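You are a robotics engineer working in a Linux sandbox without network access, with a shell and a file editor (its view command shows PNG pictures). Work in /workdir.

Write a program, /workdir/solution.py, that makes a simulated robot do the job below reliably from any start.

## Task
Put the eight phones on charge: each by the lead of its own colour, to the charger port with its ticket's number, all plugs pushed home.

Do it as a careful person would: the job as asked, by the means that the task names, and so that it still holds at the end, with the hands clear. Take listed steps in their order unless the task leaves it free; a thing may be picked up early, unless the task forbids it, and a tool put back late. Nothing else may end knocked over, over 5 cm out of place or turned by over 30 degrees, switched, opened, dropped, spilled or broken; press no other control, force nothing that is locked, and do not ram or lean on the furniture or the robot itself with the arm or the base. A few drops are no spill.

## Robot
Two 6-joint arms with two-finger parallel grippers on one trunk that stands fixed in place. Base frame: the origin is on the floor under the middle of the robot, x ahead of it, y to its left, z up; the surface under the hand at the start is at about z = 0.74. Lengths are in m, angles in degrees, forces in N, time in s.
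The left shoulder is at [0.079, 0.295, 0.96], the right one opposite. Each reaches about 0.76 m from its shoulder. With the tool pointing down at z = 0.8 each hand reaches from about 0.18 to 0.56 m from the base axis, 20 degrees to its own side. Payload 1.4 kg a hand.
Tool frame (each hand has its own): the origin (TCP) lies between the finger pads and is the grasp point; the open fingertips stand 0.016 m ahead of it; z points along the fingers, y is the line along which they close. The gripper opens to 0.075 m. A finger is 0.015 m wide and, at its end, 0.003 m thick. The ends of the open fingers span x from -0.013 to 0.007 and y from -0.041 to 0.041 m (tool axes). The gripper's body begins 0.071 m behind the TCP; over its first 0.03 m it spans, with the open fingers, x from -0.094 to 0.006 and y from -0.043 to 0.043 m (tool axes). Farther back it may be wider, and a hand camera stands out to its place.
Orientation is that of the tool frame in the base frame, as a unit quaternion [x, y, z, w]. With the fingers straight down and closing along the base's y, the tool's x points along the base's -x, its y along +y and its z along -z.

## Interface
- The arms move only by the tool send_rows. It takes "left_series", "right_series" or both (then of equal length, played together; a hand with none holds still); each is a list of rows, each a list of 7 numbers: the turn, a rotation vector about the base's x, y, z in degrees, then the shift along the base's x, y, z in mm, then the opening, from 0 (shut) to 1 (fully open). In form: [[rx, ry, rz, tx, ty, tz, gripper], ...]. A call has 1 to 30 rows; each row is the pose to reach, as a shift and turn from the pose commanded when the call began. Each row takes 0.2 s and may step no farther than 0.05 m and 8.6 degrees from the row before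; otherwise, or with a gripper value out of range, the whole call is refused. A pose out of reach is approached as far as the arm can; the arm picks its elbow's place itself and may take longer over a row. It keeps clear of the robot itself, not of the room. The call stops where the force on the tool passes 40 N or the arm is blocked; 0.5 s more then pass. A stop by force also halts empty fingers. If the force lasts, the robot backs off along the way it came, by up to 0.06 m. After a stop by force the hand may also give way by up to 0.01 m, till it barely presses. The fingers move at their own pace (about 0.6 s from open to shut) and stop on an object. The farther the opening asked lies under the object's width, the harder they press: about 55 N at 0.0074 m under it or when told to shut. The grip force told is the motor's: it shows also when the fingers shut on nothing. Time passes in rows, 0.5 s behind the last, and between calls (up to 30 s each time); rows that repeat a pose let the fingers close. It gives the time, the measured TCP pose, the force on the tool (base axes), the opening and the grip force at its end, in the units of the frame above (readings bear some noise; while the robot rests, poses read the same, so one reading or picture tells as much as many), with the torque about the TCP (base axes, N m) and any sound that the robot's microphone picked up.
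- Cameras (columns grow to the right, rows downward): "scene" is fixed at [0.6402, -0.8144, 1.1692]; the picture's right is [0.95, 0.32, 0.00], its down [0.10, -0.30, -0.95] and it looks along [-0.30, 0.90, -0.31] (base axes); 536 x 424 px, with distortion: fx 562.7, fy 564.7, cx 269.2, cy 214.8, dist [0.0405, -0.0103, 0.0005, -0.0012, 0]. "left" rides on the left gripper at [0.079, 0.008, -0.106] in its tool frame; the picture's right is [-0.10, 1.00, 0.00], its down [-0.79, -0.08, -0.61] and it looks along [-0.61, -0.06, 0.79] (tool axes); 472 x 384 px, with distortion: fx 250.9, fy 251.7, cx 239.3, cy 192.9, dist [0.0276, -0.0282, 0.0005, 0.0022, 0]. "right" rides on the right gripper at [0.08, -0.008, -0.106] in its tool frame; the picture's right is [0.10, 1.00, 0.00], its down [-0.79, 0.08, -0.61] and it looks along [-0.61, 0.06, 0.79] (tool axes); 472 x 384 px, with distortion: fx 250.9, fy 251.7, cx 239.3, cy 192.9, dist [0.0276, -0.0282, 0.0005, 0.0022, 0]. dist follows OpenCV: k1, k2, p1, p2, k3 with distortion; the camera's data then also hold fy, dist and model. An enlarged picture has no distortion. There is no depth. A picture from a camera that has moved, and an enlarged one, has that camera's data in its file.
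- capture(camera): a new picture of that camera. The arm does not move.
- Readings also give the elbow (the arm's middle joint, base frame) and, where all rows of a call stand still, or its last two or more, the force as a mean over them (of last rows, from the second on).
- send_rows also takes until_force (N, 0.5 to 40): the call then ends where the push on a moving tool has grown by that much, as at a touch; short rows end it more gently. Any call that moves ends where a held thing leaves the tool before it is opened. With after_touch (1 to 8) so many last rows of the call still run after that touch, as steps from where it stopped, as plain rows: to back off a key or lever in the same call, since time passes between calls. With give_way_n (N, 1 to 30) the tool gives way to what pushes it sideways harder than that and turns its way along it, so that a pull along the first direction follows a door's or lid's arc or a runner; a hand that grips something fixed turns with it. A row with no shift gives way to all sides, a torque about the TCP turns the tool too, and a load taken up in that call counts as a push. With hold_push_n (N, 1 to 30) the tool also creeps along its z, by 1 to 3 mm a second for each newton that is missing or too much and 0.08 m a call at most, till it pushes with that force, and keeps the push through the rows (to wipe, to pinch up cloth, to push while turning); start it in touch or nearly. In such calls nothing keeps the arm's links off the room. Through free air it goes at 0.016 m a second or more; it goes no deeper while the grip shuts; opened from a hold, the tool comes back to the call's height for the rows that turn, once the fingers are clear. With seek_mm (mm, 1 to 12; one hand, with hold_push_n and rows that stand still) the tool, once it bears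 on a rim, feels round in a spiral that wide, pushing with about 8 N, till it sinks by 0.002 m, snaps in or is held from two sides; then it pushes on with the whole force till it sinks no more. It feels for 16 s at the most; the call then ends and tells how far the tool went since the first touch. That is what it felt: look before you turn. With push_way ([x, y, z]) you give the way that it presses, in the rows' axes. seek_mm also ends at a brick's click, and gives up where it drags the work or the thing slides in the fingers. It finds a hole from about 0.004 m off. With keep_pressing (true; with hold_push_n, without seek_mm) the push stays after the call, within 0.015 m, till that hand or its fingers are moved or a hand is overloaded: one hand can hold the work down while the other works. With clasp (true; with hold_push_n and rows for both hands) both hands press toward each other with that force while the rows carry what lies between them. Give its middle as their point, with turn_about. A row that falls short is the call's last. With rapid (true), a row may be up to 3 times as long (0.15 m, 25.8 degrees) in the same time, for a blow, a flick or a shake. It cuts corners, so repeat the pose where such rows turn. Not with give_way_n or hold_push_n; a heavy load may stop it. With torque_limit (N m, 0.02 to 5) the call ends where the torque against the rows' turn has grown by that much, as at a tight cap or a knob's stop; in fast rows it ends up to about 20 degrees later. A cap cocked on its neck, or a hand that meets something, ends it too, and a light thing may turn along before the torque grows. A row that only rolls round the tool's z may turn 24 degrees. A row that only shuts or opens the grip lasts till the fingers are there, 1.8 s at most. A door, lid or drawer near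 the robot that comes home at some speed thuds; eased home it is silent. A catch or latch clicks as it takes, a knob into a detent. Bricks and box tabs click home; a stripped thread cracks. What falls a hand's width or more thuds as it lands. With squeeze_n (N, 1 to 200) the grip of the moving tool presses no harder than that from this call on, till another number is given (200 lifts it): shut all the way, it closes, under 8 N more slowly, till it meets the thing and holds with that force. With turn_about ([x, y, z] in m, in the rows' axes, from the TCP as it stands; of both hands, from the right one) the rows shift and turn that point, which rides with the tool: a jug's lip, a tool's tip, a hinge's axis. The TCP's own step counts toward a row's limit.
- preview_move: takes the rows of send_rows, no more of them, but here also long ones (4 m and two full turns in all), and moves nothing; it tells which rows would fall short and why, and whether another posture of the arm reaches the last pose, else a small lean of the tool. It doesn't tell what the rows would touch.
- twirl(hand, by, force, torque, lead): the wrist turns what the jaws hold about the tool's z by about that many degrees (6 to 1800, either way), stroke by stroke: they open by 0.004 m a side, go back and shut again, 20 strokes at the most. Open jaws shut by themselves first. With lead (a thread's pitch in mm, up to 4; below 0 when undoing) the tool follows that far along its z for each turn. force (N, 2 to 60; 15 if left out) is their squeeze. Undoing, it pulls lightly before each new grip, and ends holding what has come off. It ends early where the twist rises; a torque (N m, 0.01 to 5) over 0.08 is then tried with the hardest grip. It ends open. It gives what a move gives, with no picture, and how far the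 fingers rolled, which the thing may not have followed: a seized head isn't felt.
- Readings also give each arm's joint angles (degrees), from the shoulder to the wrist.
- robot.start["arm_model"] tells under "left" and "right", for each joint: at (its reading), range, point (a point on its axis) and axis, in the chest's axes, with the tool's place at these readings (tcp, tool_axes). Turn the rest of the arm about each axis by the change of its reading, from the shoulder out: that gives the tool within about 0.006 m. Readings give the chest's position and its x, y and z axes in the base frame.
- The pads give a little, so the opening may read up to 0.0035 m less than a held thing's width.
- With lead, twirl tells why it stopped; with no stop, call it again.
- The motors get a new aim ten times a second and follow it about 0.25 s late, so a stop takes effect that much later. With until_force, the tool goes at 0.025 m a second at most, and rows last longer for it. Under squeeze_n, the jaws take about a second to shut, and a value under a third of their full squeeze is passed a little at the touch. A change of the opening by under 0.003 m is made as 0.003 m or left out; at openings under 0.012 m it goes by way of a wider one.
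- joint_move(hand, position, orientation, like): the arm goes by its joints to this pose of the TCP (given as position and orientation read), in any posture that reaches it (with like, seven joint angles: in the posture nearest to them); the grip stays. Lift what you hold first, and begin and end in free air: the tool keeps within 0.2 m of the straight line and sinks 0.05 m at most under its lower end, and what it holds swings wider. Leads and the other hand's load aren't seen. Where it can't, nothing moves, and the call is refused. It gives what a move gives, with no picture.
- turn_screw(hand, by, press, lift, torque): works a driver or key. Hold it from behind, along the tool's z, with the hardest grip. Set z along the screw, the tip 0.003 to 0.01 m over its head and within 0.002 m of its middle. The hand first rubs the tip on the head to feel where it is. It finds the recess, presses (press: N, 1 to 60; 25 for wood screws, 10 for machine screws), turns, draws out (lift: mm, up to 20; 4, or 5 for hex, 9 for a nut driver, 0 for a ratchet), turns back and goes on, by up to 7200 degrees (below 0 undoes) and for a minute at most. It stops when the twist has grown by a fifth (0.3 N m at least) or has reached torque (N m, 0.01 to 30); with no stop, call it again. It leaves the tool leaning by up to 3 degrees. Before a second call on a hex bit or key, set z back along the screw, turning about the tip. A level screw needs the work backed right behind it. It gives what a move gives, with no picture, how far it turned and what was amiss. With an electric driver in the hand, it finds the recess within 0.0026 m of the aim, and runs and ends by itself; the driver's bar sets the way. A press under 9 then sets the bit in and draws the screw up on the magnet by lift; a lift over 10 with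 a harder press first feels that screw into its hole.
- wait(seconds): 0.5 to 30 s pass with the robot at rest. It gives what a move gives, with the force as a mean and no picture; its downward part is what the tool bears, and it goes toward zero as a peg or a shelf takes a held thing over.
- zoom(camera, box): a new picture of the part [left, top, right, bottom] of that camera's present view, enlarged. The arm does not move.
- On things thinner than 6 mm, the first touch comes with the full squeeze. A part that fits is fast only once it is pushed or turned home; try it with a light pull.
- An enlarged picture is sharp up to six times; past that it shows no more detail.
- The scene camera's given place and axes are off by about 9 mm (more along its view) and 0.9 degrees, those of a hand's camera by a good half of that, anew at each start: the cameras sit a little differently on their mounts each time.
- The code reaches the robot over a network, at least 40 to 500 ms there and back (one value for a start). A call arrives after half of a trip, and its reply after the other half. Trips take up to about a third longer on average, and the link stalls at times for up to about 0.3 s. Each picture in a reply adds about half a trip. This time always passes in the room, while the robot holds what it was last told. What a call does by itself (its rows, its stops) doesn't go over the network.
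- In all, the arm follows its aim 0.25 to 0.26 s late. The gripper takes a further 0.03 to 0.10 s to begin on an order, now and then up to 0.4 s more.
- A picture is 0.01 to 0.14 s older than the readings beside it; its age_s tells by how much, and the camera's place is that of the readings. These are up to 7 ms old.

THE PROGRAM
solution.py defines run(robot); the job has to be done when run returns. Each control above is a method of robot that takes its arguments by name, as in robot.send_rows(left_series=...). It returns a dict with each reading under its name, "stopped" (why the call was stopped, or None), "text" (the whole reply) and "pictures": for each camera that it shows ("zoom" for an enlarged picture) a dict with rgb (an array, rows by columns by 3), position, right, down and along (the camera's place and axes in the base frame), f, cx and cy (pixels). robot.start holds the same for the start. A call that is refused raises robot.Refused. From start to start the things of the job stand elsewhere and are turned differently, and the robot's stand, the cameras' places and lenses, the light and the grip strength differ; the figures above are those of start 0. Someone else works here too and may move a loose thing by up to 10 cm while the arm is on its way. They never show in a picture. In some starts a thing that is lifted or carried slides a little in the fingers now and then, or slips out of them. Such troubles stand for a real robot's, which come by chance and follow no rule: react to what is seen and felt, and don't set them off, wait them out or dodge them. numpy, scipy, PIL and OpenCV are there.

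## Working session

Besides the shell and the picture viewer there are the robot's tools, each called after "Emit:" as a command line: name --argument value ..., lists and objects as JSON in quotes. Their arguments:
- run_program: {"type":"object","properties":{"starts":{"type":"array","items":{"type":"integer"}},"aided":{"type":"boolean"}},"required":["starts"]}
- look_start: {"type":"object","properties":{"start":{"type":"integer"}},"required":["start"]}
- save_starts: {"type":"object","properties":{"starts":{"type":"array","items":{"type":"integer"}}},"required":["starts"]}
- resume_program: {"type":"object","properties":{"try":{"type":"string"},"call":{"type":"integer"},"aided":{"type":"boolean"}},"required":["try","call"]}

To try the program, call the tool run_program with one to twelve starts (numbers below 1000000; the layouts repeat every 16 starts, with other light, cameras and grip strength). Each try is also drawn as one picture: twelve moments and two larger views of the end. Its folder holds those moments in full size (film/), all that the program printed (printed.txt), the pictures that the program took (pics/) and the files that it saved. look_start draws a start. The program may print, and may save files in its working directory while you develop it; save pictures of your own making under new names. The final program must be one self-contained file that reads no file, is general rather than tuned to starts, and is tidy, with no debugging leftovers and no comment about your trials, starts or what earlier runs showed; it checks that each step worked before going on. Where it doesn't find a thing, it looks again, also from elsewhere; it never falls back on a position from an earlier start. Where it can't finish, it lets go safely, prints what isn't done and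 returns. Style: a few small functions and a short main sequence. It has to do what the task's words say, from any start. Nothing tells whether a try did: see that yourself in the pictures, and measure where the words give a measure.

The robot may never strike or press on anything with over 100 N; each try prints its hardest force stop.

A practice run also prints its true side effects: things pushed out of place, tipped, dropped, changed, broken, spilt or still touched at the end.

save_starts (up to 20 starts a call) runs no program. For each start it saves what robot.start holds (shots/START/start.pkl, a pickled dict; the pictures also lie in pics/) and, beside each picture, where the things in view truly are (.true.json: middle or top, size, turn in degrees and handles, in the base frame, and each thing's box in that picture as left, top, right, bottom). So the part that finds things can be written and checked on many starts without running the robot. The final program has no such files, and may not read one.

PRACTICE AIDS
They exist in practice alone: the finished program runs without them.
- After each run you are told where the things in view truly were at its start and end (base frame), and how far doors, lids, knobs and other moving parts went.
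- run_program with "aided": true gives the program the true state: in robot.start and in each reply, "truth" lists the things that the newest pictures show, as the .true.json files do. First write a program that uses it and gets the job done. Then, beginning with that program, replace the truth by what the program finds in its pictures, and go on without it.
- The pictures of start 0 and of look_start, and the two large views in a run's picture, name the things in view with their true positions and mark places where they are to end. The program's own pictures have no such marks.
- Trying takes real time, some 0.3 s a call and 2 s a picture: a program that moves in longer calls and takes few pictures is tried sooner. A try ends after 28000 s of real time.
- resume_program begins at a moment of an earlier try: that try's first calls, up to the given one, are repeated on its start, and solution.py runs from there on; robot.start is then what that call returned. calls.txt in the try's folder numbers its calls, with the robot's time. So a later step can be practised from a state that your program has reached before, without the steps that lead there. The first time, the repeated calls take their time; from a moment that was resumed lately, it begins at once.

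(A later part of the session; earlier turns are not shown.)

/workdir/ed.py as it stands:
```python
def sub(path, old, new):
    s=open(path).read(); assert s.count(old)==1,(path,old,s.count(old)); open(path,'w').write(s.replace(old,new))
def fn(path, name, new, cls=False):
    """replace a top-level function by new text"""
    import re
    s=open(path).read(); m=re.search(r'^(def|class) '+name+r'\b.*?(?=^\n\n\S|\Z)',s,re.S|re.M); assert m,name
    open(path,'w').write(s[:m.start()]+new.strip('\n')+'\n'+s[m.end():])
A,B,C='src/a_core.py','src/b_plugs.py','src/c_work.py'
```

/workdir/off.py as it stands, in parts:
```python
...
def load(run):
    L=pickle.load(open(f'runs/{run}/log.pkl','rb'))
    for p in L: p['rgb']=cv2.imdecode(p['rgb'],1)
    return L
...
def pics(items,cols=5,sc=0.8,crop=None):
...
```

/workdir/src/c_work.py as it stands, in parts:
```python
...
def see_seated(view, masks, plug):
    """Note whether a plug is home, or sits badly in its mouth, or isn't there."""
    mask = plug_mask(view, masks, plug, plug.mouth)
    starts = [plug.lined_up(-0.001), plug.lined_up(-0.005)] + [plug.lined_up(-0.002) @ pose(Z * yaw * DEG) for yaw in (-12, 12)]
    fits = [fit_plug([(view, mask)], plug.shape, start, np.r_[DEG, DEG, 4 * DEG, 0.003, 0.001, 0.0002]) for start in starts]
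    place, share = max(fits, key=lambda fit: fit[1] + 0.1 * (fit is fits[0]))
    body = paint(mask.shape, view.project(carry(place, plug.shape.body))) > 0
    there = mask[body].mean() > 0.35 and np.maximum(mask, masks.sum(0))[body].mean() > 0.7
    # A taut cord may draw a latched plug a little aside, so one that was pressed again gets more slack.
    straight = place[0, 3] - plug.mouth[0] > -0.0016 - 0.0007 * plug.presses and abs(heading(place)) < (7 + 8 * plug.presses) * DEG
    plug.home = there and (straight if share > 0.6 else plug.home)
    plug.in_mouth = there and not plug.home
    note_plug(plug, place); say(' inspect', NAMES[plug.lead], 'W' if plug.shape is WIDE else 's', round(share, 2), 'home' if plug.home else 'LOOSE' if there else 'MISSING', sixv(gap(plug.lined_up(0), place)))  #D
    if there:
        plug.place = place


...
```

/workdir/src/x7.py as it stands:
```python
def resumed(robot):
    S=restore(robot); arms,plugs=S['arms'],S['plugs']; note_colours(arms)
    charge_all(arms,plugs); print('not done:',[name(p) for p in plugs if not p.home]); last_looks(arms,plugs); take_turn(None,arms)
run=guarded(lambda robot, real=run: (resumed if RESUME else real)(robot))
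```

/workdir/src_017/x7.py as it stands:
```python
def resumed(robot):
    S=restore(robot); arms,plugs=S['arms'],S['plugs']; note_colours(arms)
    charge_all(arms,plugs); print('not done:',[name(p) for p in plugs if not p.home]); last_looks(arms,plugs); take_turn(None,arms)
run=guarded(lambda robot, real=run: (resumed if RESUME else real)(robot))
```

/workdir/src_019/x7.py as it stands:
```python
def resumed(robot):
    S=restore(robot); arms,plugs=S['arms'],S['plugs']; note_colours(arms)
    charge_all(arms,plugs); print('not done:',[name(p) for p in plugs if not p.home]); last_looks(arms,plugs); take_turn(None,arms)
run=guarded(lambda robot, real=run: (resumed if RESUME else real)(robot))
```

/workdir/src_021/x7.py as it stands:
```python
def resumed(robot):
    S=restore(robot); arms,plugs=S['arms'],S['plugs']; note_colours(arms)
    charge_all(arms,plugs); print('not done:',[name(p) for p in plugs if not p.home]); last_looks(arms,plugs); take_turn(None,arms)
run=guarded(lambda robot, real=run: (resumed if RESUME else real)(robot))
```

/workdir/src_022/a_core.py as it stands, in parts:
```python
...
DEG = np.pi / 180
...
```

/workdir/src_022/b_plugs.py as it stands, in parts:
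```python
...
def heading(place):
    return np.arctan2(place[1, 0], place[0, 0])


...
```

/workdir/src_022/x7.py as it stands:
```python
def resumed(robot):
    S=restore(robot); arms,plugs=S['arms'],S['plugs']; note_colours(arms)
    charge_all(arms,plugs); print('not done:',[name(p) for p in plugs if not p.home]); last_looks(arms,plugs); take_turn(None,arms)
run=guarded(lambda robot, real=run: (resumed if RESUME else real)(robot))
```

```bash
cd /workdir && python3 summ.py 023_start64 023_start65 023_start83 023_start87 023_start88 023_start89 | cut -c1-330; python3 - <<'E'
from off import *
items=[]
for s in (64,65,83,87,88,89):
    r=f'023_start{s}'; items.append((r,[p['n'] for p in load(r) if p['tag']=='end']))
pics(items,cols=4,sc=0.85,crop=(0,0,472,300))
E
```

```text
## 023_start64
 bluW pinW whiW purW [167] oraW S.9 G0/6/30r11 w4.3 PUT(-107,-280,0,r0)
 oraW:0.4 pinS:0.8 oraS:0.9 [277] purS:0.9 S.77 C.84 G0/-3/62r10 w1.0 PUT(-108,-266,-27,r0)
[290] purS:1.2 S.86 C.98
 redW:1.6 (greW>yelW:2.1) redS:0.8 [360] greW>yelW:2.1 S.87 G12/0/4 H.92 L1.0 w15.8 PUT(-107,150,0,r0)
[376] greS>yelW:1.6 S.87 G12/0/4 H.92 L1.0 w11.9 PUT(-77,80,0,r0)
 yelW:0.6 yelS:0.8 greW greS:0.8 whiS:0.9 [552] bluS:0.9 S.91 G0/-9/30r9 w3.6 PUT(-114,209,-60,r0)
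[564] purS:1.2 S.88 C1.0 G12/18/4 H.99 G12/0/4 H1.0 L1.0 w11.9 h.98 h1.0 P22!
 bluS:1.2 INSPECT 0.2 0.6 0.4 0.2 0.0 0.3 0.1 0.4 0.3 0.4 0.3 0.3 0.2 0.3 0.4 0.3
## 023_start65
 bluW pinW whiW purW (oraW) [168] pinS:0.7 S.56 C.46 S.45 C.54 S.39 C.52~15 S.87 <BACK oraW False> H1.0 L.97 w15.8 h.96 h.99 P20!
[210] pinS:0.7 S.52 C.36 S.4 C.21 S.86 H1.0 L1.0 w11.9 h.83 h.88 P20!
[248] purS:0.9 S.74 C.81^-2
 oraS:0.9 [283] redW:1.6 S.88 G0/3/38r11 w1.3 PUT(-117,198,-10,r0)
[296] redW:0.4 S.88 C.99 H.98 L.94 w15.8 h.89 h.83 P26[3.7,0.3,5.3] h.85 P26[-1.9,1.2,3.1] h.63 P22[13.1,-0.2,9.8] PUT(-49,154,-30,r0)
[367] redW:0.7 S.78 C.62 G0/3/62r14 w1.7 PUT(-58,116,-18,r0)
 redW:1.0 redS:0.8 yelW:1.6 [477] greW S.72 C.99~16
 yelS:0.7 [512] greW S.75 C.63 H.62 L.72 dn[-1.3,-1.5,3.8] w15.5 SNAG104 <"it wasn't taken cleanly")>
[528] greW:0.4 S.74 C.64 G0/-3/94r20 w1.3 PUT(-160,167,-90,r0)
[541] greW:0.7 S.68 C.81 G0/-6/30r11 w3.6 PUT(-132,210,-50,r0)
 greW:1.0 [586] greS:0.8 S.79 C.89 G0/20/52r5 w1.7 PUT(-124,132,64,r0)
 (whiS:0.9) [599] purS:0.9 S.86 <BACK whiS False> H1.0 L1.0 w11.9 h.86 h.85 P22!
[636] purS:0.9 S.89 G0/-3/46r3 w1.7 PUT(-100,-268,-40,r0)
[649] bluS:1.0 S.67 C.68~7 G0/6/86r12 w1.3 PUT(-109,223,-35,r0)
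[663] greS:1.1 S.89 C.83 G0/-18/0 H.88 L1.0 w11.9 PUT(-107,123,75,r0)
 purS:1.2 [713] bluS:1.3 S.92 C1.0 G12/18/4 H.91 L1.0 w11.9 h.97 h.69 P20!
[746] greS:1.5 S.88 C.82 G0/0/0 H.87 L1.0 w11.9 PUT(-77,113,75,r0)
 greS:1.8 INSPECT 0.5 0.5 0.5 0.4 0.4 -0.1 0.6 0.5 0.7 0.7 0.6 0.4 -0.1 0.7 1.0 0.7
## 023_start83
 bluW whiW (purW) pinW purW oraW pinS:0.8 (oraS:0.9) [235] purS:0.8 S.75 C.67 G0/-52/45r10 w1.6 PUT(-68,-236,-27,r0)
 oraS:1.0 [283] purS:1.2 S.9 C1.0 G0/-9/84r4 w1.1 PUT(-100,-269,-42,r0)
 purS:1.5 [328] greW>yelW:2.1 S.91 G0/-3/62r12 w1.6 PUT(-97,160,0,r0)
 redW:1.6 redS:0.8 yelW:1.1 yelS:0.7 [468] greW S.9 H1.0 L1.0 w15.8 SNAG19 <"it wasn't taken cleanly")>
[483] greW:0.4 S.88 C.96 G0/0/30r23 w3.8 PUT(-127,161,4,r0)
 greW:0.7 [528] greS:0.8 S.86 G12/-18/4 H1.0 G12/0/4 H1.0 L1.0 w11.9 PUT(-100,133,90,r0)
 whiS:0.9 [583] bluS:1.0 S.9 G0/0/54r1 w1.4 PUT(-100,222,-40,r0)
 greS:1.1 [627] bluS:1.2 S.9 C.99 G0/-6/30r9 w3.8 PUT(-103,219,-56,r0)
 bluS:1.5 INSPECT 0.5 0.6 0.5 0.4 0.7 0.4 0.5 0.4 0.6 0.4 0.3 0.3 0.5 0.3 0.5 0.3
## 023_start87
[44] bluS>bluW S.88 G12/0/4 H.94 L1.0 w11.7 PUT(-101,241,-45,r0)
 bluW [89] redS>redW S.85 G12/0/4 H1.0 L1.0 w12.0 PUT(-57,137,-15,r0)
[105] redW S.84 G0/-3/30r11 w3.9 PUT(-97,192,10,r0)
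 pinW (oraW) (purS>purW) whiW [186] purS>purW S.86 G12/0/4 H1.0 L1.0 w11.7 PUT(-47,-253,-15,r0)
 (purW) [202] oraW S.89 <BACK purW False> H1.0 L1.0 w15.9 h.93 h1.0 P20!
 oraW redW:0.4 redS:0.8 (oraS:0.9) purS:0.9 oraS:0.9 yelW:2.1 (greW) yelS:0.7 greW [499] greS:0.8 S.91 H1.0 L.91 dn[1.5,0.7,3.2] w11.7 h.97 h.95 P20!
[531] bluS:0.9 S.87 G0/-6/54r4 w1.5 PUT(-99,224,-30,r0)
 (whiS:1.0) [544] pinS:0.8 S.84 G0/6/30r8 w1.5 PUT(-49,-86,-30,r0) <[562] ['stopped in row 8 : the force on the tool passed its limit at 40 N (the r> <'stopped in row 8 : the force on the tool passed its limit at 40 N (the readings>
 (whiS:1.0) pinS:1.1 whiS:0.9 bluS:1.2 INSPECT 0.4 0.4 0.2 0.0 0.4 0.1 0.4 0.4 0.4 0.2 0.4 -0.9 -0.0 0.3 0.4 0.2
## 023_start88
[44] bluS>bluW S.87 G12/0/4 H1.0 L1.0 w12.0 PUT(-47,240,0,r0)
 bluW redW pinW whiW purW oraW pinS:0.7 redS:0.8 (oraS:0.9) [313] purS:0.9 S.9 <BACK oraS False> G0/6/30r12 w3.4 PUT(-106,-342,-70,r0)
[329] oraS:1.2 S.89 C1.0
 purS:0.9 oraS:1.2 [397] greW>yelW:2.1 S.89 G12/0/4 H.98 L1.0 w16.0 PUT(-97,173,15,r0)
[414] greS>yelW:1.6 S.88 G12/0/4 H.93 L1.0 w11.8 PUT(-97,130,0,r0)
 yelW:1.1 yelS:0.7 greW [525] greS:0.8 S.91 H1.0 L.87^3 w11.8 h.9 h.9 P17!
[557] whiS:0.9 S.9 G0/-6/30r14 w3.4 PUT(-69,-186,-30,r0)
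[569] bluS:0.9 S.84 G0/-6/86r13 w1.1 PUT(-88,226,-20,r0)
 whiS:1.2 bluS:1.2 INSPECT 0.3 0.4 0.4 0.4 0.5 0.3 0.5 0.4 0.4 0.5 0.5 0.5 0.6 0.6 0.0 0.4
## 023_start89
 bluW pinW whiW purW [169] oraW S.9 H1.0 H1.0 L1.0 w15.8 h.91 [192]short h.9 P20!
[206] oraS:0.9 S.89 H.99 G0/-3/30r15 w4.0 PUT(-70,-338,-40,r0)
[224] greW>redW:1.1 S.9 G12/0/4 H.94 L1.0 w15.8 PUT(-81,161,-45,r0)
 (redW) [241] greW>redW:1.1 S.88 G12/0/4 H.92 L1.0 w15.8 PUT(-79,164,-30,r0)
[260] redW S.84 G12/0/4 H.93 L.98 w15.8 h.86 h.86 P20!
[291] redS:0.8 S.89 G12/0/4 H.94 L.98 w11.9 h.74 h.81 P20!
 oraS:1.2 [355] purS:0.9 S.89 G0/-29/52r4 w1.7 PUT(-89,-286,-30,r0)
 purS:1.2 [400] greW>yelW:2.1 S.89 G12/0/4 H.94 L1.0 w15.8 PUT(-97,213,15,r0)
[417] greS>yelW:1.6 S.85 G12/0/4 H.93 L1.0 w11.9 PUT(-59,74,-30,r0)
 yelW:0.6 yelS:0.7 greW [528] greS:0.8 S.89 H1.0 L1.0 w11.9 h.94 h.84 PUT(-59,16,30,r0) <'it sits badly in the fingers')>
[548] bluS:0.9 S.8 G0/-3/62r9 w1.3 PUT(-88,226,-20,r0)
 (whiS:1.0) [560] pinS:0.9 S.75 C1.0 G0/0/0 H.81 H.88 L.83 dn[-2.8,-2.1,3.2] w0.0 dn[-1.3,-4.4,1.7] w11.6 h.91 h.95 P17!
 whiS:1.0 [634] greS:1.2 S.87 C1.0 H1.0 L.73 dn[-0.0,0.6,4.6] w0.0 dn[2.2,0.6,4.8] w0.0 <"it wasn't taken cleanly")>
[653] bluS:1.2 S.83 C.84 G0/0/54r8 w1.7 PUT(-109,224,-29,r0)
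[666] greS:1.5 S.81 C.87 G0/9/30r38 w3.6 PUT(-81,43,94,r0)
 bluS:1.5 [712] greS:1.8 S.9 C.78 G12/0/4 H.96 L1.0 w11.9 PUT(-57,23,75,r0)
[729] greS:2.1 S.89 C.91 G12/0/4 H.82 L.82 w11.9 h.79 h.93 P20!
INSPECT 0.3 0.5 0.4 0.2 0.5 0.4 0.4 0.0 0.4 0.7 -0.1 <whiW LOOSE 0.99 d-1.2 y-7.1> 0.4 0.3 0.4 0.2
[788] whiW
INSPECT -1.1 0.3 0.4 0.4 0.3 0.4 0.3 0.3 -0.1 0.4 0.8 0.0 <whiW LOOSE 0.99 d-1.1 y-7.0> 0.3 0.2 0.3 0.1
[817] whiW
INSPECT -1.1 0.3 0.4 0.4 0.2 0.4 0.2 0.2 -0.2 0.3 0.7 -0.1 <whiW LOOSE 0.99 d-1.3 y-7.1> 0.4 0.3 0.3 0.2
[846] whiW
INSPECT <whiW LOOSE 0.99 d-1.1 y-7.1>
w15.8 P26[8.1,3.4,2.9]
INSPECT 0.3 0.5 0.4 0.2 0.4 0.3 0.3 -0.1 0.3 0.6 -0.1 0.2 0.4 0.3 0.3 0.2
```

View /workdir/v/a.png

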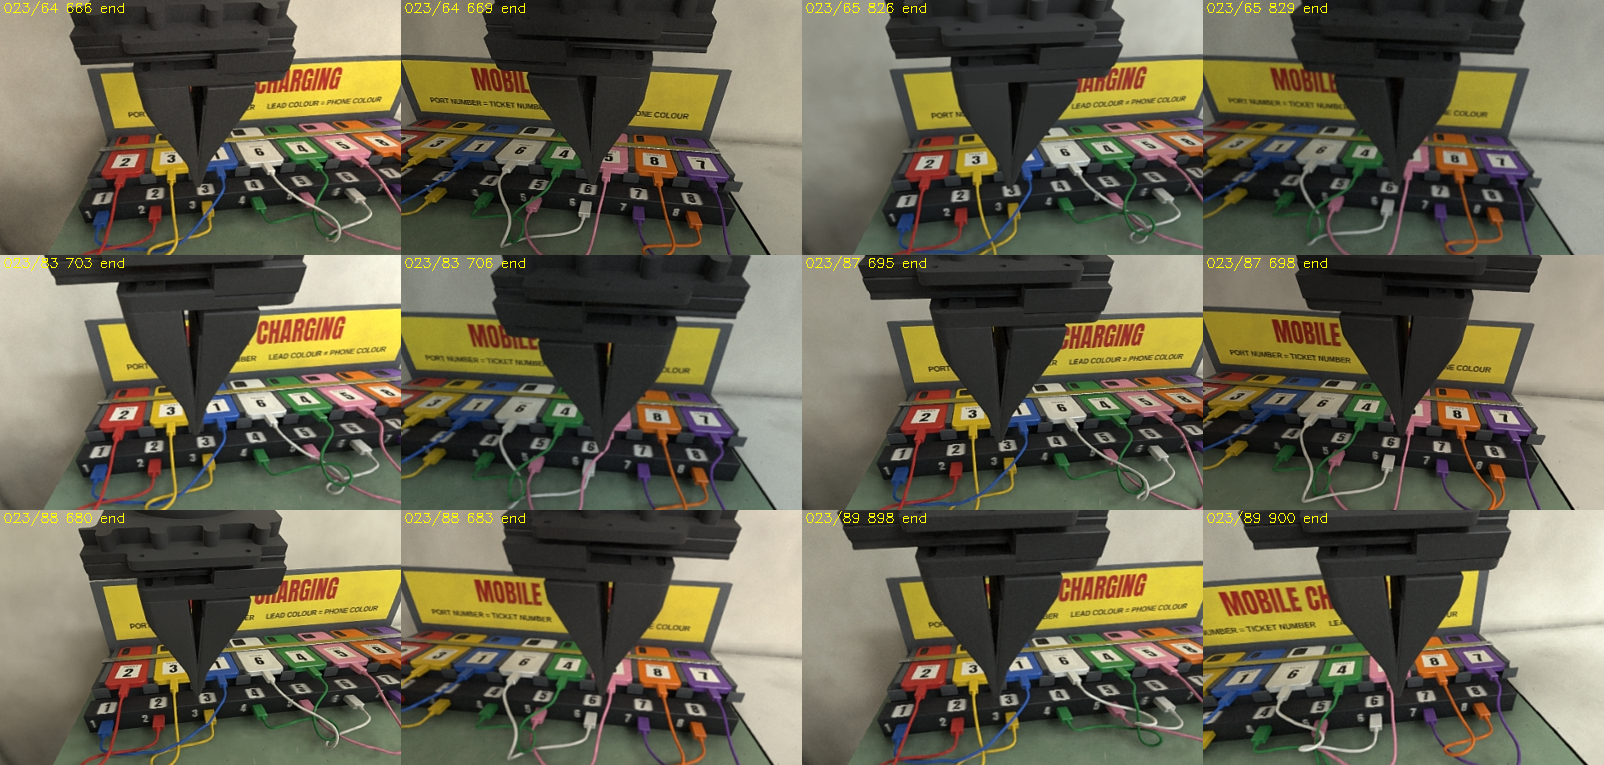

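```bash
cd /workdir && awk '/== checkpoint 544/,/== checkpoint 56[3-9]/' runs/023_start87/notes.txt | cut -c1-420; sed -n '555,564p' runs/023_start87/calls.txt | cut -c1-260; awk '/== checkpoint 296/,/== checkpoint 367/' runs/023_start65/notes.txt | cut -c1-140; python3 - <<'E'
from off import *
a=[p['n'] for p in load('023_start87') if 544<=p['n']<=575]
b=[p['n'] for p in load('023_start65') if 296<=p['n']<=375 and (p.get('box') or p['tag']=='near')]
pics([('023_start87',a),('023_start65',b)],cols=6,sc=0.62)
E
```

```text
== checkpoint 544 next
PLUG white slim 0 t 811.1 False whiS 1.0
 search 0.85 [0.0, 0.0, -80.0] [-123.7, -206.0, 4.2]
PLUG pink slim 0 t 820.0 False pinS 0.8
 search 0.84 [0.0, 0.0, -30.0] [-16.7, -119.4, 4.2]
 grip right 0 6 30 room 8.2
  down [0.2, 0.3, 0.1] [-0.3, 0.4, 1.7] -0.5
  width 0.0015 52.5
 putdown [0.0, 0.0, -30.0] [-48.7, -86.5, 4.2] 0
   [562] ['stopped in row 8 (right hand): the force on the tool passed its limit at 40 N (the readings are from after the stop); the commanded pose is now the measured one']
 TROUBLE 'stopped in row 8 (right hand): the force on the tool passed its limit at 40 N (the readings are from after the stop); the commanded pose is now the measured one')
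== checkpoint 562 next
PLUG white slim 0 t 849.3 False whiS 1.0
 search 0.84 [0.0, 0.0, -80.0] [-123.7, -206.9, 4.2]
PLUG pink slim 1 t 854.6 False pinS 1.1
 search 0.86 [0.0, 0.0, -20.0] [-40.8, -88.7, 4.2]
  see check 0.86 [-1.3, 1.2, -22.5] [-41.7, -89.7, 4.0] moved [-0.7, -0.5, 0.0]
 grip right 30 0 2 room 27.9
  see hover 1.0 [-13.9, 4.5, -22.0] [-42.8, -89.5, 5.5] moved [-1.1, 0.2, 1.6]
  see low 1.0 [-14.0, 4.1, -22.4] [-42.6, -89.4, 5.4] moved [0.2, 0.1, -0.2]
  down [0.3, 0.0, -0.4] [0.0, -0.0, 0.7] 1.0
  width 0.0117 53.0
  snag 0
  held 0.9 [0.3, -0.3, 0.1] [-0.8, 0.4, 0.1] tip [-17.9, -0.1, -4.4]
  held 0.88 [0.4, -0.7, -0.1] [-1.2, -0.0, 0.3] tip [-17.6, -0.0, -4.4]
  near [0.0, -0.0, 0.3] [-19.2, 2.8, -1.6]
  near [0.1, 0.1, -0.1] [-9.8, -1.8, 0.9]
  push 0 [-8.5, -1.0, 0.2] [-4.8, -2.0, 3.7] False
  push 2 [-6.2, -1.4, 0.3] [-5.6, -2.0, 2.1] False
  push 5 [-5.7, -1.2, 1.2] [-6.3, -1.9, -2.4] False
  push 9 [-3.9, -2.1, 1.1] [-8.0, 1.3, 1.6] False
  push 13 [-1.3, -2.5, 2.1] [-11.1, 0.7, 0.8] False
  push 17 [1.1, -2.7, 3.4] [-15.2, 0.3, -1.4] False
  push 20 [4.4, -2.1, 2.8] [-17.2, -1.2, -2.8] True
== checkpoint 599 next
PLUG white slim 0 t 910.0 False whiS 0.9
 search 0.83 [0.0, 0.0, -80.0] [-120.7, -218.1, 4.2]
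 grip left 30 0 2 room 28.9
  see hover 0.89 [-0.3, -0.4, -76.4] [-121.7, -219.8, 4.4] moved [-1.8, -1.9, 0.1]
  see low 0.83 [0.0, 0.1, -76.0] [-119.9, -218.1, 4.3] moved [1.7, 1.7, -0.0]
  down [0.3, 0.2, -0.0] [-1.6, -0.2, -0.7] 0.8
  width 0.0117 52.8
  snag 0
  held 0.88 [-0.1, -0.5, 0.0] [0.2, 0.4, 0.3] tip [-18.1, -0.3, -3.8]
  held 0.86 [0.2, -0.0, -0.1] [-0.4, 0.3, 0.3] tip [-18.0, -0.3, -3.9]
  near [0.3, -0.2, 0.2] [-17.8, -0.7, -1.2]
  near [0.2, -0.1, 0.3] [-8.7, 1.0, -0.9]
  push 0 [-7.4, 0.5, 0.6] [-2.0, 0.9, 0.0] False
  push 2 [-6.1, 1.3, 0.4] [-0.0, -0.4, -0.2] False
  push 5 [-4.1, 1.2, 1.0] [-1.8, -0.8, -2.1] False
  push 9 [-2.5, 1.0, 1.4] [-6.1, 0.2, -3.4] False
  push 13 [-1.0, 0.9, 1.5] [-11.0, 0.8, -4.0] False
  push 17 [1.0, 0.9, 1.9] [-12.6, -0.9, -0.3] False
  push 20 [5.3, 0.2, 2.8] [-12.3, -0.3, -4.6] True
== checkpoint 632 next
PLUG blue slim 1 t 963.0 False bluS 1.2
 search 0.92 [0.0, 0.0, -60.0] [-95.5, 199.2, 4.2]
  see check 1.0 [0.1, 0.4, -58.9] [-95.4, 199.5, 4.1] moved [-0.1, 0.2, -0.0]
 grip left 30 0 2 room 16.8
  see hover 1.0 [0.0, 0.1, -59.2] [-95.5, 199.4, 4.2] moved [0.0, -0.1, 0.0]
  see low 1.0 [-0.0, -0.0, -59.5] [-95.4, 199.6, 4.3] moved [0.1, 0.2, -0.0]
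  down [-0.2, 0.2, -0.2] [1.8, -0.0, 0.4] 0.8
  width 0.0117 53.2
  snag 0
  held 0.88 [0.6, -0.0, 0.1] [-0.0, 0.6, 0.3] tip [-16.9, -0.3, -3.4]
  held 0.88 [0.4, 0.0, -0.1] [-0.9, 0.2, 0.4] tip [-16.6, -0.3, -3.4]
  near [0.1, -0.3, -0.0] [-17.5, 0.1, 1.0]
  near [0.1, 0.0, 0.1] [-8.9, 0.2, -0.2]
  push 0 [-7.6, 0.0, 0.1] [-2.5, 0.8, 0.7] False
  push 2 [-5.4, -0.1, 1.0] [-0.8, -0.1, 0.6] False
  push 5 [-4.8, -0.1, 0.7] [-5.7, 0.9, -1.4] False
  push 9 [-2.5, 0.5, 1.5] [-6.4, -0.1, 2.4] False
  push 13 [-0.9, 0.6, 2.5] [-12.9, 0.4, -1.2] False
  push 17 [0.9, 0.7, 1.8] [-14.7, 0.2, -0.2] False
  push 20 [2.2, 0.5, 3.0] [-15.1, -0.9, -2.7] False
  push 22 [5.9, 0.8, 3.7] [-16.0, 0.7, -8.8] True
 inspect blue W 1.0 home [-0.2, 0.3, 0.2] [0.4, -0.3, -0.1]
 inspect red W 0.92 home [0.1, -0.3, 0.0] [0.4, -0.3, 0.1]
 inspect red s 0.85 home [0.1, -0.3, 0.3] [0.2, -0.2, 0.1]
 inspect yellow s 0.98 home [0.2, 0.5, -0.1] [0.0, -0.4, -0.1]
 inspect blue s 0.81 home [-0.1, -0.1, -0.1] [0.4, -0.2, 0.0]
 inspect yellow W 0.86 home [-0.3, 0.3, -0.6] [0.1, -0.4, -0.1]
 inspect green W 1.0 home [0.3, 0.0, 0.5] [0.4, -0.2, -0.0]
 inspect white s 0.71 home [0.1, 0.2, 0.1] [0.4, -0.1, -0.0]
 inspect green s 0.84 home [0.3, -0.4, -0.1] [0.4, -0.4, 0.1]
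 inspect pink W 0.87 home [-0.1, 0.2, 0.2] [0.2, -0.1, -0.0]
 inspect pink s 0.71 home [0.2, 0.2, 0.1] [0.4, -0.4, -0.0]
 inspect white W 0.99 home [-0.3, -0.8, -1.8] [-0.9, -0.3, 0.2]
 inspect purple W 1.0 home [0.1, 0.1, 0.8] [-0.0, -0.6, -0.0]
 inspect purple s 0.98 home [0.1, -0.2, -0.1] [0.3, -0.0, 0.1]
 inspect orange W 1.0 home [0.3, -0.3, 0.1] [0.4, -0.5, 0.1]
 inspect orange s 0.83 home [-0.1, 0.3, 0.3] [0.2, -0.4, -0.1]
555 836.6 s send_rows
556 841.1 s send_rows
557 842.5 s send_rows
558 843.7 s send_rows
559 843.9 s capture
560 845.9 s send_rows
561 847.1 s send_rows
562 849.3 s send_rows
563 850.5 s send_rows
564 852.4 s send_rows
== checkpoint 296 next
PLUG red wide 1 t 451.3 False redW 0.4
 search 0.88 [0.0, 0.0, 0.0] [-115.0, 204.8, 4.8]
  see check 0.99 [-0.9, -0.4, -1.3] [-114.4, 204.1, 4.9] moved [0.6, -0.3, -0.0]
 grip left 30 0 2 room 41.9
  see hover 0.98 [-0.3, -0.1, -2.3] [-114.0, 204.0, 4.8] moved [0.4, 0.0, -0.0]
  see low 0.94 [-0.4, 0.2, -2.5] [-114.3, 204.0, 4.7] moved [-0.4, 0.1, -0.0]
  down [0.1, 0.2, -0.2] [0.2, -0.3, 0.1] 0.8
  width 0.0158 51.0
  snag 0
  held 0.89 [0.3, 0.9, -0.6] [0.0, 0.3, -0.3] tip [-18.8, -0.5, -3.8]
  held 0.83 [1.2, -0.9, -0.5] [0.6, 0.2, -0.0] tip [-19.5, -0.5, -3.5]
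  near [0.4, -0.0, -0.2] [-20.0, -1.0, -0.0]
  near [0.0, 0.2, 0.3] [-11.3, -0.3, 0.1]
  push 0 [-11.0, 0.5, -0.0] [-1.6, -0.5, 0.5] False
  push 2 [-7.9, 1.1, 2.2] [-1.8, -0.1, -1.0] False
  push 5 [-5.1, -0.4, 2.7] [-3.2, 0.2, -2.2] False
  push 9 [-3.1, 0.2, 3.0] [-9.6, -0.2, -0.7] False
  push 13 [-2.1, 0.9, 3.0] [-13.4, -0.1, 0.3] False
  push 17 [-0.1, 1.5, 4.0] [-12.2, -0.5, 0.1] False
  push 20 [1.4, -0.6, 4.4] [-14.8, 0.2, 0.5] False
  push 22 [2.5, -0.9, 5.1] [-19.7, 0.4, -0.4] False
  push 24 [2.5, 0.9, 4.6] [-21.8, -0.4, -1.2] False
  push 26 [3.7, 0.3, 5.3] [-19.3, 0.2, -0.4] False
  pulled [-37.7, 0.3, -0.2] [ 2.6  0.9 -0.1]
  held 0.85 [0.8, 11.0, -1.0] [-0.8, 0.2, -4.5] tip [-17.9, -0.5, -2.8]
  near [-0.1, 1.1, -0.1] [-26.1, -0.8, -2.3]
  near [0.1, -0.0, -0.1] [-12.5, -0.3, 1.0]
  push 0 [-9.4, 0.6, 0.5] [-0.8, -0.3, 0.5] False
  push 2 [-8.1, 1.1, 0.3] [-1.4, -0.1, 1.0] False
  push 5 [-7.0, 0.8, -1.5] [-5.7, -0.4, 1.5] False
  push 9 [-6.1, -0.2, -0.8] [-9.3, 0.7, -0.2] False
  push 13 [-5.0, 0.8, -0.1] [-14.9, -0.4, 3.8] False
  push 17 [-4.4, 1.7, 0.4] [-13.0, -0.7, 0.1] False
  push 20 [-2.9, 0.4, 1.4] [-23.2, 0.5, 3.6] False
  push 22 [-3.0, 2.0, 1.4] [-16.6, -0.6, 1.2] False
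  push 24 [-2.6, -0.0, 2.1] [-16.7, 0.1, 0.4] False
  push 26 [-1.9, 1.2, 3.1] [-19.9, 0.4, -1.2] False
  pulled [-37.6, 1.5, 0.5] [ 0.8  0.  -0.4]
  held 0.63 [0.4, 8.8, -0.4] [-1.6, 0.4, -2.9] tip [-16.4, -0.6, -3.8]
  near [-0.2, -0.6, 0.1] [-20.1, 1.3, 2.1]
  near [0.1, -0.1, 0.0] [-12.3, -0.4, -1.2]
  push 0 [-9.4, -0.2, -2.1] [-2.5, 0.2, 1.0] False
  push 2 [-7.5, -0.7, -1.5] [-3.4, 0.3, 1.4] False
  push 5 [-6.7, -0.5, -2.0] [-3.8, -0.2, 0.2] False
  push 9 [-5.5, -1.4, -1.5] [-8.4, 0.2, -0.1] False
  push 13 [-4.0, -0.6, -0.5] [-13.4, -0.2, 0.9] False
  push 17 [-3.3, -1.5, -0.0] [-14.5, 0.2, -0.5] False
  push 20 [-2.4, -0.8, -0.1] [-22.6, 0.7, 4.7] False
  push 22 [13.1, -0.2, 9.8] [-16.0, -0.1, 2.8] False
  pulled [-26.7, -0.0, 5.8] [2.6 0.1 3.1]
 putdown [0.0, 0.0, -30.0] [-48.7, 153.5, 4.8] 0
== checkpoint 367 next
```

View /workdir/v/a.png

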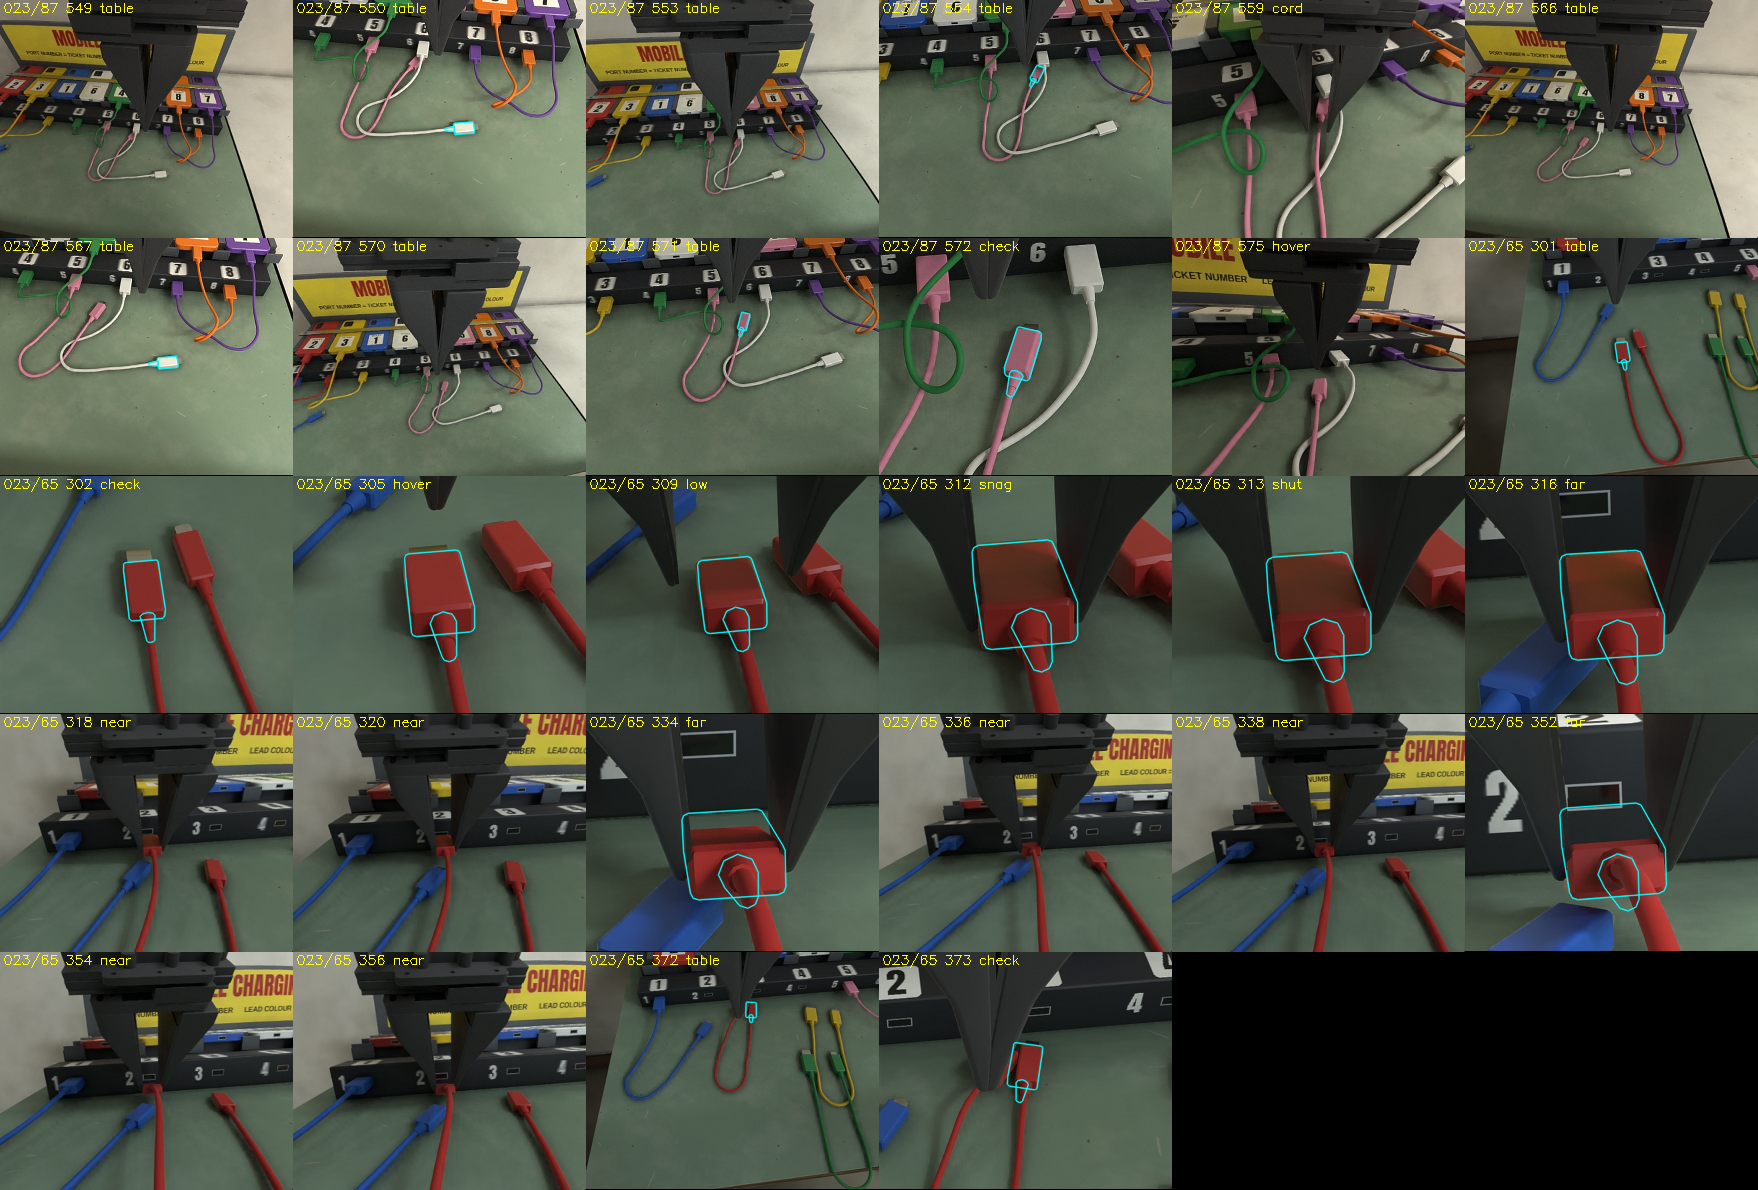

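```bash
cd /workdir && cp -r src src_023 && python3 - <<'E'
from ed import *
sub(C,"""    straight = place[0, 3] - plug.mouth[0] > -0.0016 - 0.0007 * plug.presses and abs(heading(place)) < (7 + 8 * plug.presses) * DEG
""","""    slack = plug.presses - 0.25 * plug.in_mouth
    straight = place[0, 3] - plug.mouth[0] > -0.0016 - 0.0007 * slack and abs(heading(place)) < (7 + 8 * slack) * DEG
""")
E
./mk.sh src/x7.py
```

```text
(no output)
```

Emit:
run_program --starts '[80,81,82,84,85,86,90,91,92,93,94,95]'

```text
start 80: the simulator could not run this start; take another

start 81: the program ran to its end; ended at 1449 s after 852 calls; force stops 0; side effects: none; picture: runs/024_start81/film.png
truly, at the start (base frame, m): red charging lead middle [0.339, 0.297, 0.742]; red wide plug middle [0.426, 0.306, 0.745], turned -97.0 degrees; red slim plug middle [0.42, 0.266, 0.744], turned -97.0 degrees; yellow charging lead middle [0.378, 0.129, 0.742]; yellow wide plug middle [0.466, 0.129, 0.745], turned -103.0 degrees; yellow slim plug middle [0.455, 0.09, 0.744], turned -103.0 degrees; blue charging lead middle [0.298, 0.31, 0.744]; blue wide plug middle [0.353, 0.372, 0.745], turned -60.0 degrees; blue slim plug middle [0.38, 0.343, 0.745], turned -56.0 degrees; white charging lead middle [0.324, -0.046, 0.742]; white wide plug middle [0.409, -0.026, 0.745], turned -90.0 degrees; white slim plug middle [0.408, -0.066, 0.744], turned -90.0 degrees; green charging lead middle [0.295, 0.15, 0.743]; green wide plug middle [0.382, 0.161, 0.745], turned -96.0 degrees; green slim plug middle [0.376, 0.121, 0.745], turned -95.0 degrees; pink charging lead middle [0.376, 0.01, 0.742]
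truly, at the end (base frame, m): red charging lead middle [0.456, 0.343, 0.779]; red wide plug middle [0.504, 0.294, 0.76], turned -91.0 degrees; red slim plug middle [0.547, 0.348, 0.798], turned -90.0 degrees; yellow charging lead middle [0.452, 0.249, 0.768]; yellow wide plug middle [0.504, 0.213, 0.76], turned -90.0 degrees; yellow slim plug middle [0.547, 0.266, 0.797], turned -90.0 degrees; blue charging lead middle [0.464, 0.272, 0.774]; blue wide plug middle [0.504, 0.376, 0.76], turned -89.0 degrees; blue slim plug middle [0.547, 0.184, 0.797], turned -90.0 degrees; white charging lead middle [0.466, 0.043, 0.769]; white wide plug middle [0.504, -0.034, 0.761], turned -90.0 degrees; white slim plug middle [0.547, 0.102, 0.798], turned -90.0 degrees; green charging lead middle [0.468, 0.066, 0.777]; green wide plug middle [0.504, 0.13, 0.76], turned -90.0 degrees; green slim plug middle [0.547, 0.02, 0.798], turned -90.0 degrees; pink charging lead middle [0.45, -0.02, 0.771]
tries 14 moves 0

start 82: the program ran to its end; ended at 1092 s after 671 calls; force stops 0; side effects: none; picture: runs/024_start82/film.png
truly, at the start (base frame, m): red charging lead middle [0.369, 0.278, 0.742]; red wide plug middle [0.453, 0.301, 0.745], turned -88.0 degrees; red slim plug middle [0.454, 0.261, 0.744], turned -88.0 degrees; yellow charging lead middle [0.31, 0.141, 0.742]; yellow wide plug middle [0.397, 0.132, 0.745], turned -109.0 degrees; yellow slim plug middle [0.382, 0.095, 0.744], turned -109.0 degrees; blue charging lead middle [0.374, 0.378, 0.742]; blue wide plug middle [0.46, 0.383, 0.745], turned -100.0 degrees; blue slim plug middle [0.452, 0.344, 0.744], turned -100.0 degrees; white charging lead middle [0.35, -0.027, 0.742];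 white wide plug middle [0.437, -0.028, 0.745], turned -103.0 degrees; white slim plug middle [0.426, -0.067, 0.744], turned -103.0 degrees; green charging lead middle [0.379, 0.165, 0.742]; green wide plug middle [0.462, 0.168, 0.745], turned -91.0 degrees; green slim plug middle [0.46, 0.128, 0.744], turned -91.0 degrees; pink charging lead middle [0.36, 0.043, 0.742]
truly, at the end (base frame, m): red charging lead middle [0.46, 0.345, 0.779]; red wide plug middle [0.504, 0.294, 0.76], turned -90.0 degrees; red slim plug middle [0.547, 0.348, 0.798], turned -90.0 degrees; yellow charging lead middle [0.456, 0.261, 0.779]; yellow wide plug middle [0.504, 0.212, 0.76], turned -90.0 degrees; yellow slim plug middle [0.547, 0.266, 0.798], turned -90.0 degrees; blue charging lead middle [0.465, 0.273, 0.774]; blue wide plug middle [0.504, 0.376, 0.76], turned -90.0 degrees; blue slim plug middle [0.547, 0.184, 0.798], turned -90.0 degrees; white charging lead middle [0.461, 0.042, 0.774]; white wide plug middle [0.505, -0.034, 0.76], turned -90.0 degrees; white slim plug middle [0.547, 0.102, 0.798], turned -90.0 degrees; green charging lead middle [0.449, 0.073, 0.776]; green wide plug middle [0.504, 0.13, 0.76], turned -89.0 degrees; green slim plug middle [0.547, 0.02, 0.798], turned -90.0 degrees; pink charging lead middle [0.449, -0.02, 0.772]
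tries 4 moves 0

start 84: the simulator could not run this start; take another

start 85: the simulator could not run this start; take another

start 86: the program ran to its end; ended at 974 s after 662 calls; force stops 0; side effects: none; picture: runs/024_start86/film.png
truly, at the start (base frame, m): red charging lead middle [0.34, 0.235, 0.742]; red wide plug middle [0.398, 0.3, 0.745], turned -54.0 degrees; red slim plug middle [0.42, 0.265, 0.744], turned -56.0 degrees; yellow charging lead middle [0.366, 0.126, 0.742]; yellow wide plug middle [0.452, 0.138, 0.745], turned -95.0 degrees; yellow slim plug middle [0.447, 0.098, 0.744], turned -95.0 degrees; blue charging lead middle [0.382, 0.391, 0.742]; blue wide plug middle [0.468, 0.397, 0.745], turned -99.0 degrees; blue slim plug middle [0.461, 0.357, 0.744], turned -99.0 degrees; white charging lead middle [0.287, -0.047, 0.742]; white wide plug middle [0.372, -0.026, 0.745], turned -89.0 degrees; white slim plug middle [0.371, -0.066, 0.744], turned -89.0 degrees; green charging lead middle [0.331, 0.203, 0.744]; green wide plug middle [0.421, 0.212, 0.745], turned -93.0 degrees; green slim plug middle [0.409, 0.173, 0.744], turned -94.0 degrees; pink charging lead middle [0.336, 0.018, 0.742]
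truly, at the end (base frame, m): red charging lead middle [0.453, 0.339, 0.781]; red wide plug middle [0.504, 0.294, 0.76], turned -90.0 degrees; red slim plug middle [0.547, 0.348, 0.798], turned -90.0 degrees; yellow charging lead middle [0.456, 0.263, 0.78]; yellow wide plug middle [0.504, 0.213, 0.76], turned -93.0 degrees; yellow slim plug middle [0.547, 0.266, 0.797], turned -90.0 degrees; blue charging lead middle [0.464, 0.273, 0.773]; blue wide plug middle [0.504, 0.376, 0.76], turned -89.0 degrees; blue slim plug middle [0.547, 0.184, 0.797], turned -90.0 degrees; white charging lead middle [0.462, 0.044, 0.772]; white wide plug middle [0.505, -0.034, 0.76], turned -90.0 degrees; white slim plug middle [0.547, 0.102, 0.798], turned -90.0 degrees; green charging lead middle [0.47, 0.062, 0.772]; green wide plug middle [0.504, 0.129, 0.76], turned -86.0 degrees; green slim plug middle [0.547, 0.02, 0.797], turned -90.0 degrees; pink charging lead middle [0.45, -0.02, 0.771]
tries 4 moves 0

start 90: the program ran to its end; ended at 1144 s after 663 calls; force stops 0; side effects: none; picture: runs/024_start90/film.png
truly, at the start (base frame, m): red charging lead middle [0.347, 0.297, 0.742]; red wide plug middle [0.434, 0.3, 0.745], turned -101.0 degrees; red slim plug middle [0.425, 0.261, 0.744], turned -101.0 degrees; yellow charging lead middle [0.308, 0.107, 0.742]; yellow wide plug middle [0.392, 0.13, 0.745], turned -89.0 degrees; yellow slim plug middle [0.392, 0.089, 0.744], turned -89.0 degrees; blue charging lead middle [0.299, 0.405, 0.742]; blue wide plug middle [0.383, 0.384, 0.745], turned -118.0 degrees; blue slim plug middle [0.363, 0.349, 0.744], turned -118.0 degrees; white charging lead middle [0.34, -0.063, 0.742]; white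 wide plug middle [0.419, -0.026, 0.745], turned -78.0 degrees; white slim plug middle [0.426, -0.066, 0.744], turned -78.0 degrees; green charging lead middle [0.339, 0.224, 0.742]; green wide plug middle [0.426, 0.215, 0.745], turned -109.0 degrees; green slim plug middle [0.412, 0.177, 0.744], turned -109.0 degrees; pink charging lead middle [0.357, 0.021, 0.742]
truly, at the end (base frame, m): red charging lead middle [0.458, 0.344, 0.78]; red wide plug middle [0.504, 0.294, 0.76], turned -90.0 degrees; red slim plug middle [0.547, 0.348, 0.798], turned -90.0 degrees; yellow charging lead middle [0.457, 0.261, 0.778]; yellow wide plug middle [0.504, 0.212, 0.76], turned -90.0 degrees; yellow slim plug middle [0.547, 0.266, 0.798], turned -90.0 degrees; blue charging lead middle [0.465, 0.273, 0.772]; blue wide plug middle [0.504, 0.376, 0.76], turned -90.0 degrees; blue slim plug middle [0.547, 0.184, 0.798], turned -90.0 degrees; white charging lead middle [0.461, 0.044, 0.773]; white wide plug middle [0.504, -0.034, 0.76], turned -90.0 degrees; white slim plug middle [0.547, 0.102, 0.798], turned -90.0 degrees; green charging lead middle [0.47, 0.064, 0.772]; green wide plug middle [0.504, 0.13, 0.76], turned -90.0 degrees; green slim plug middle [0.547, 0.02, 0.797], turned -90.0 degrees; pink charging lead middle [0.45, -0.02, 0.771]
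tries 4 moves 0

start 91: the simulator could not run this start; take another

start 92: the simulator could not run this start; take another

start 93: the simulator could not run this start; take another

start 94: the simulator could not run this start; take another

start 95: the simulator could not run this start; take another
```

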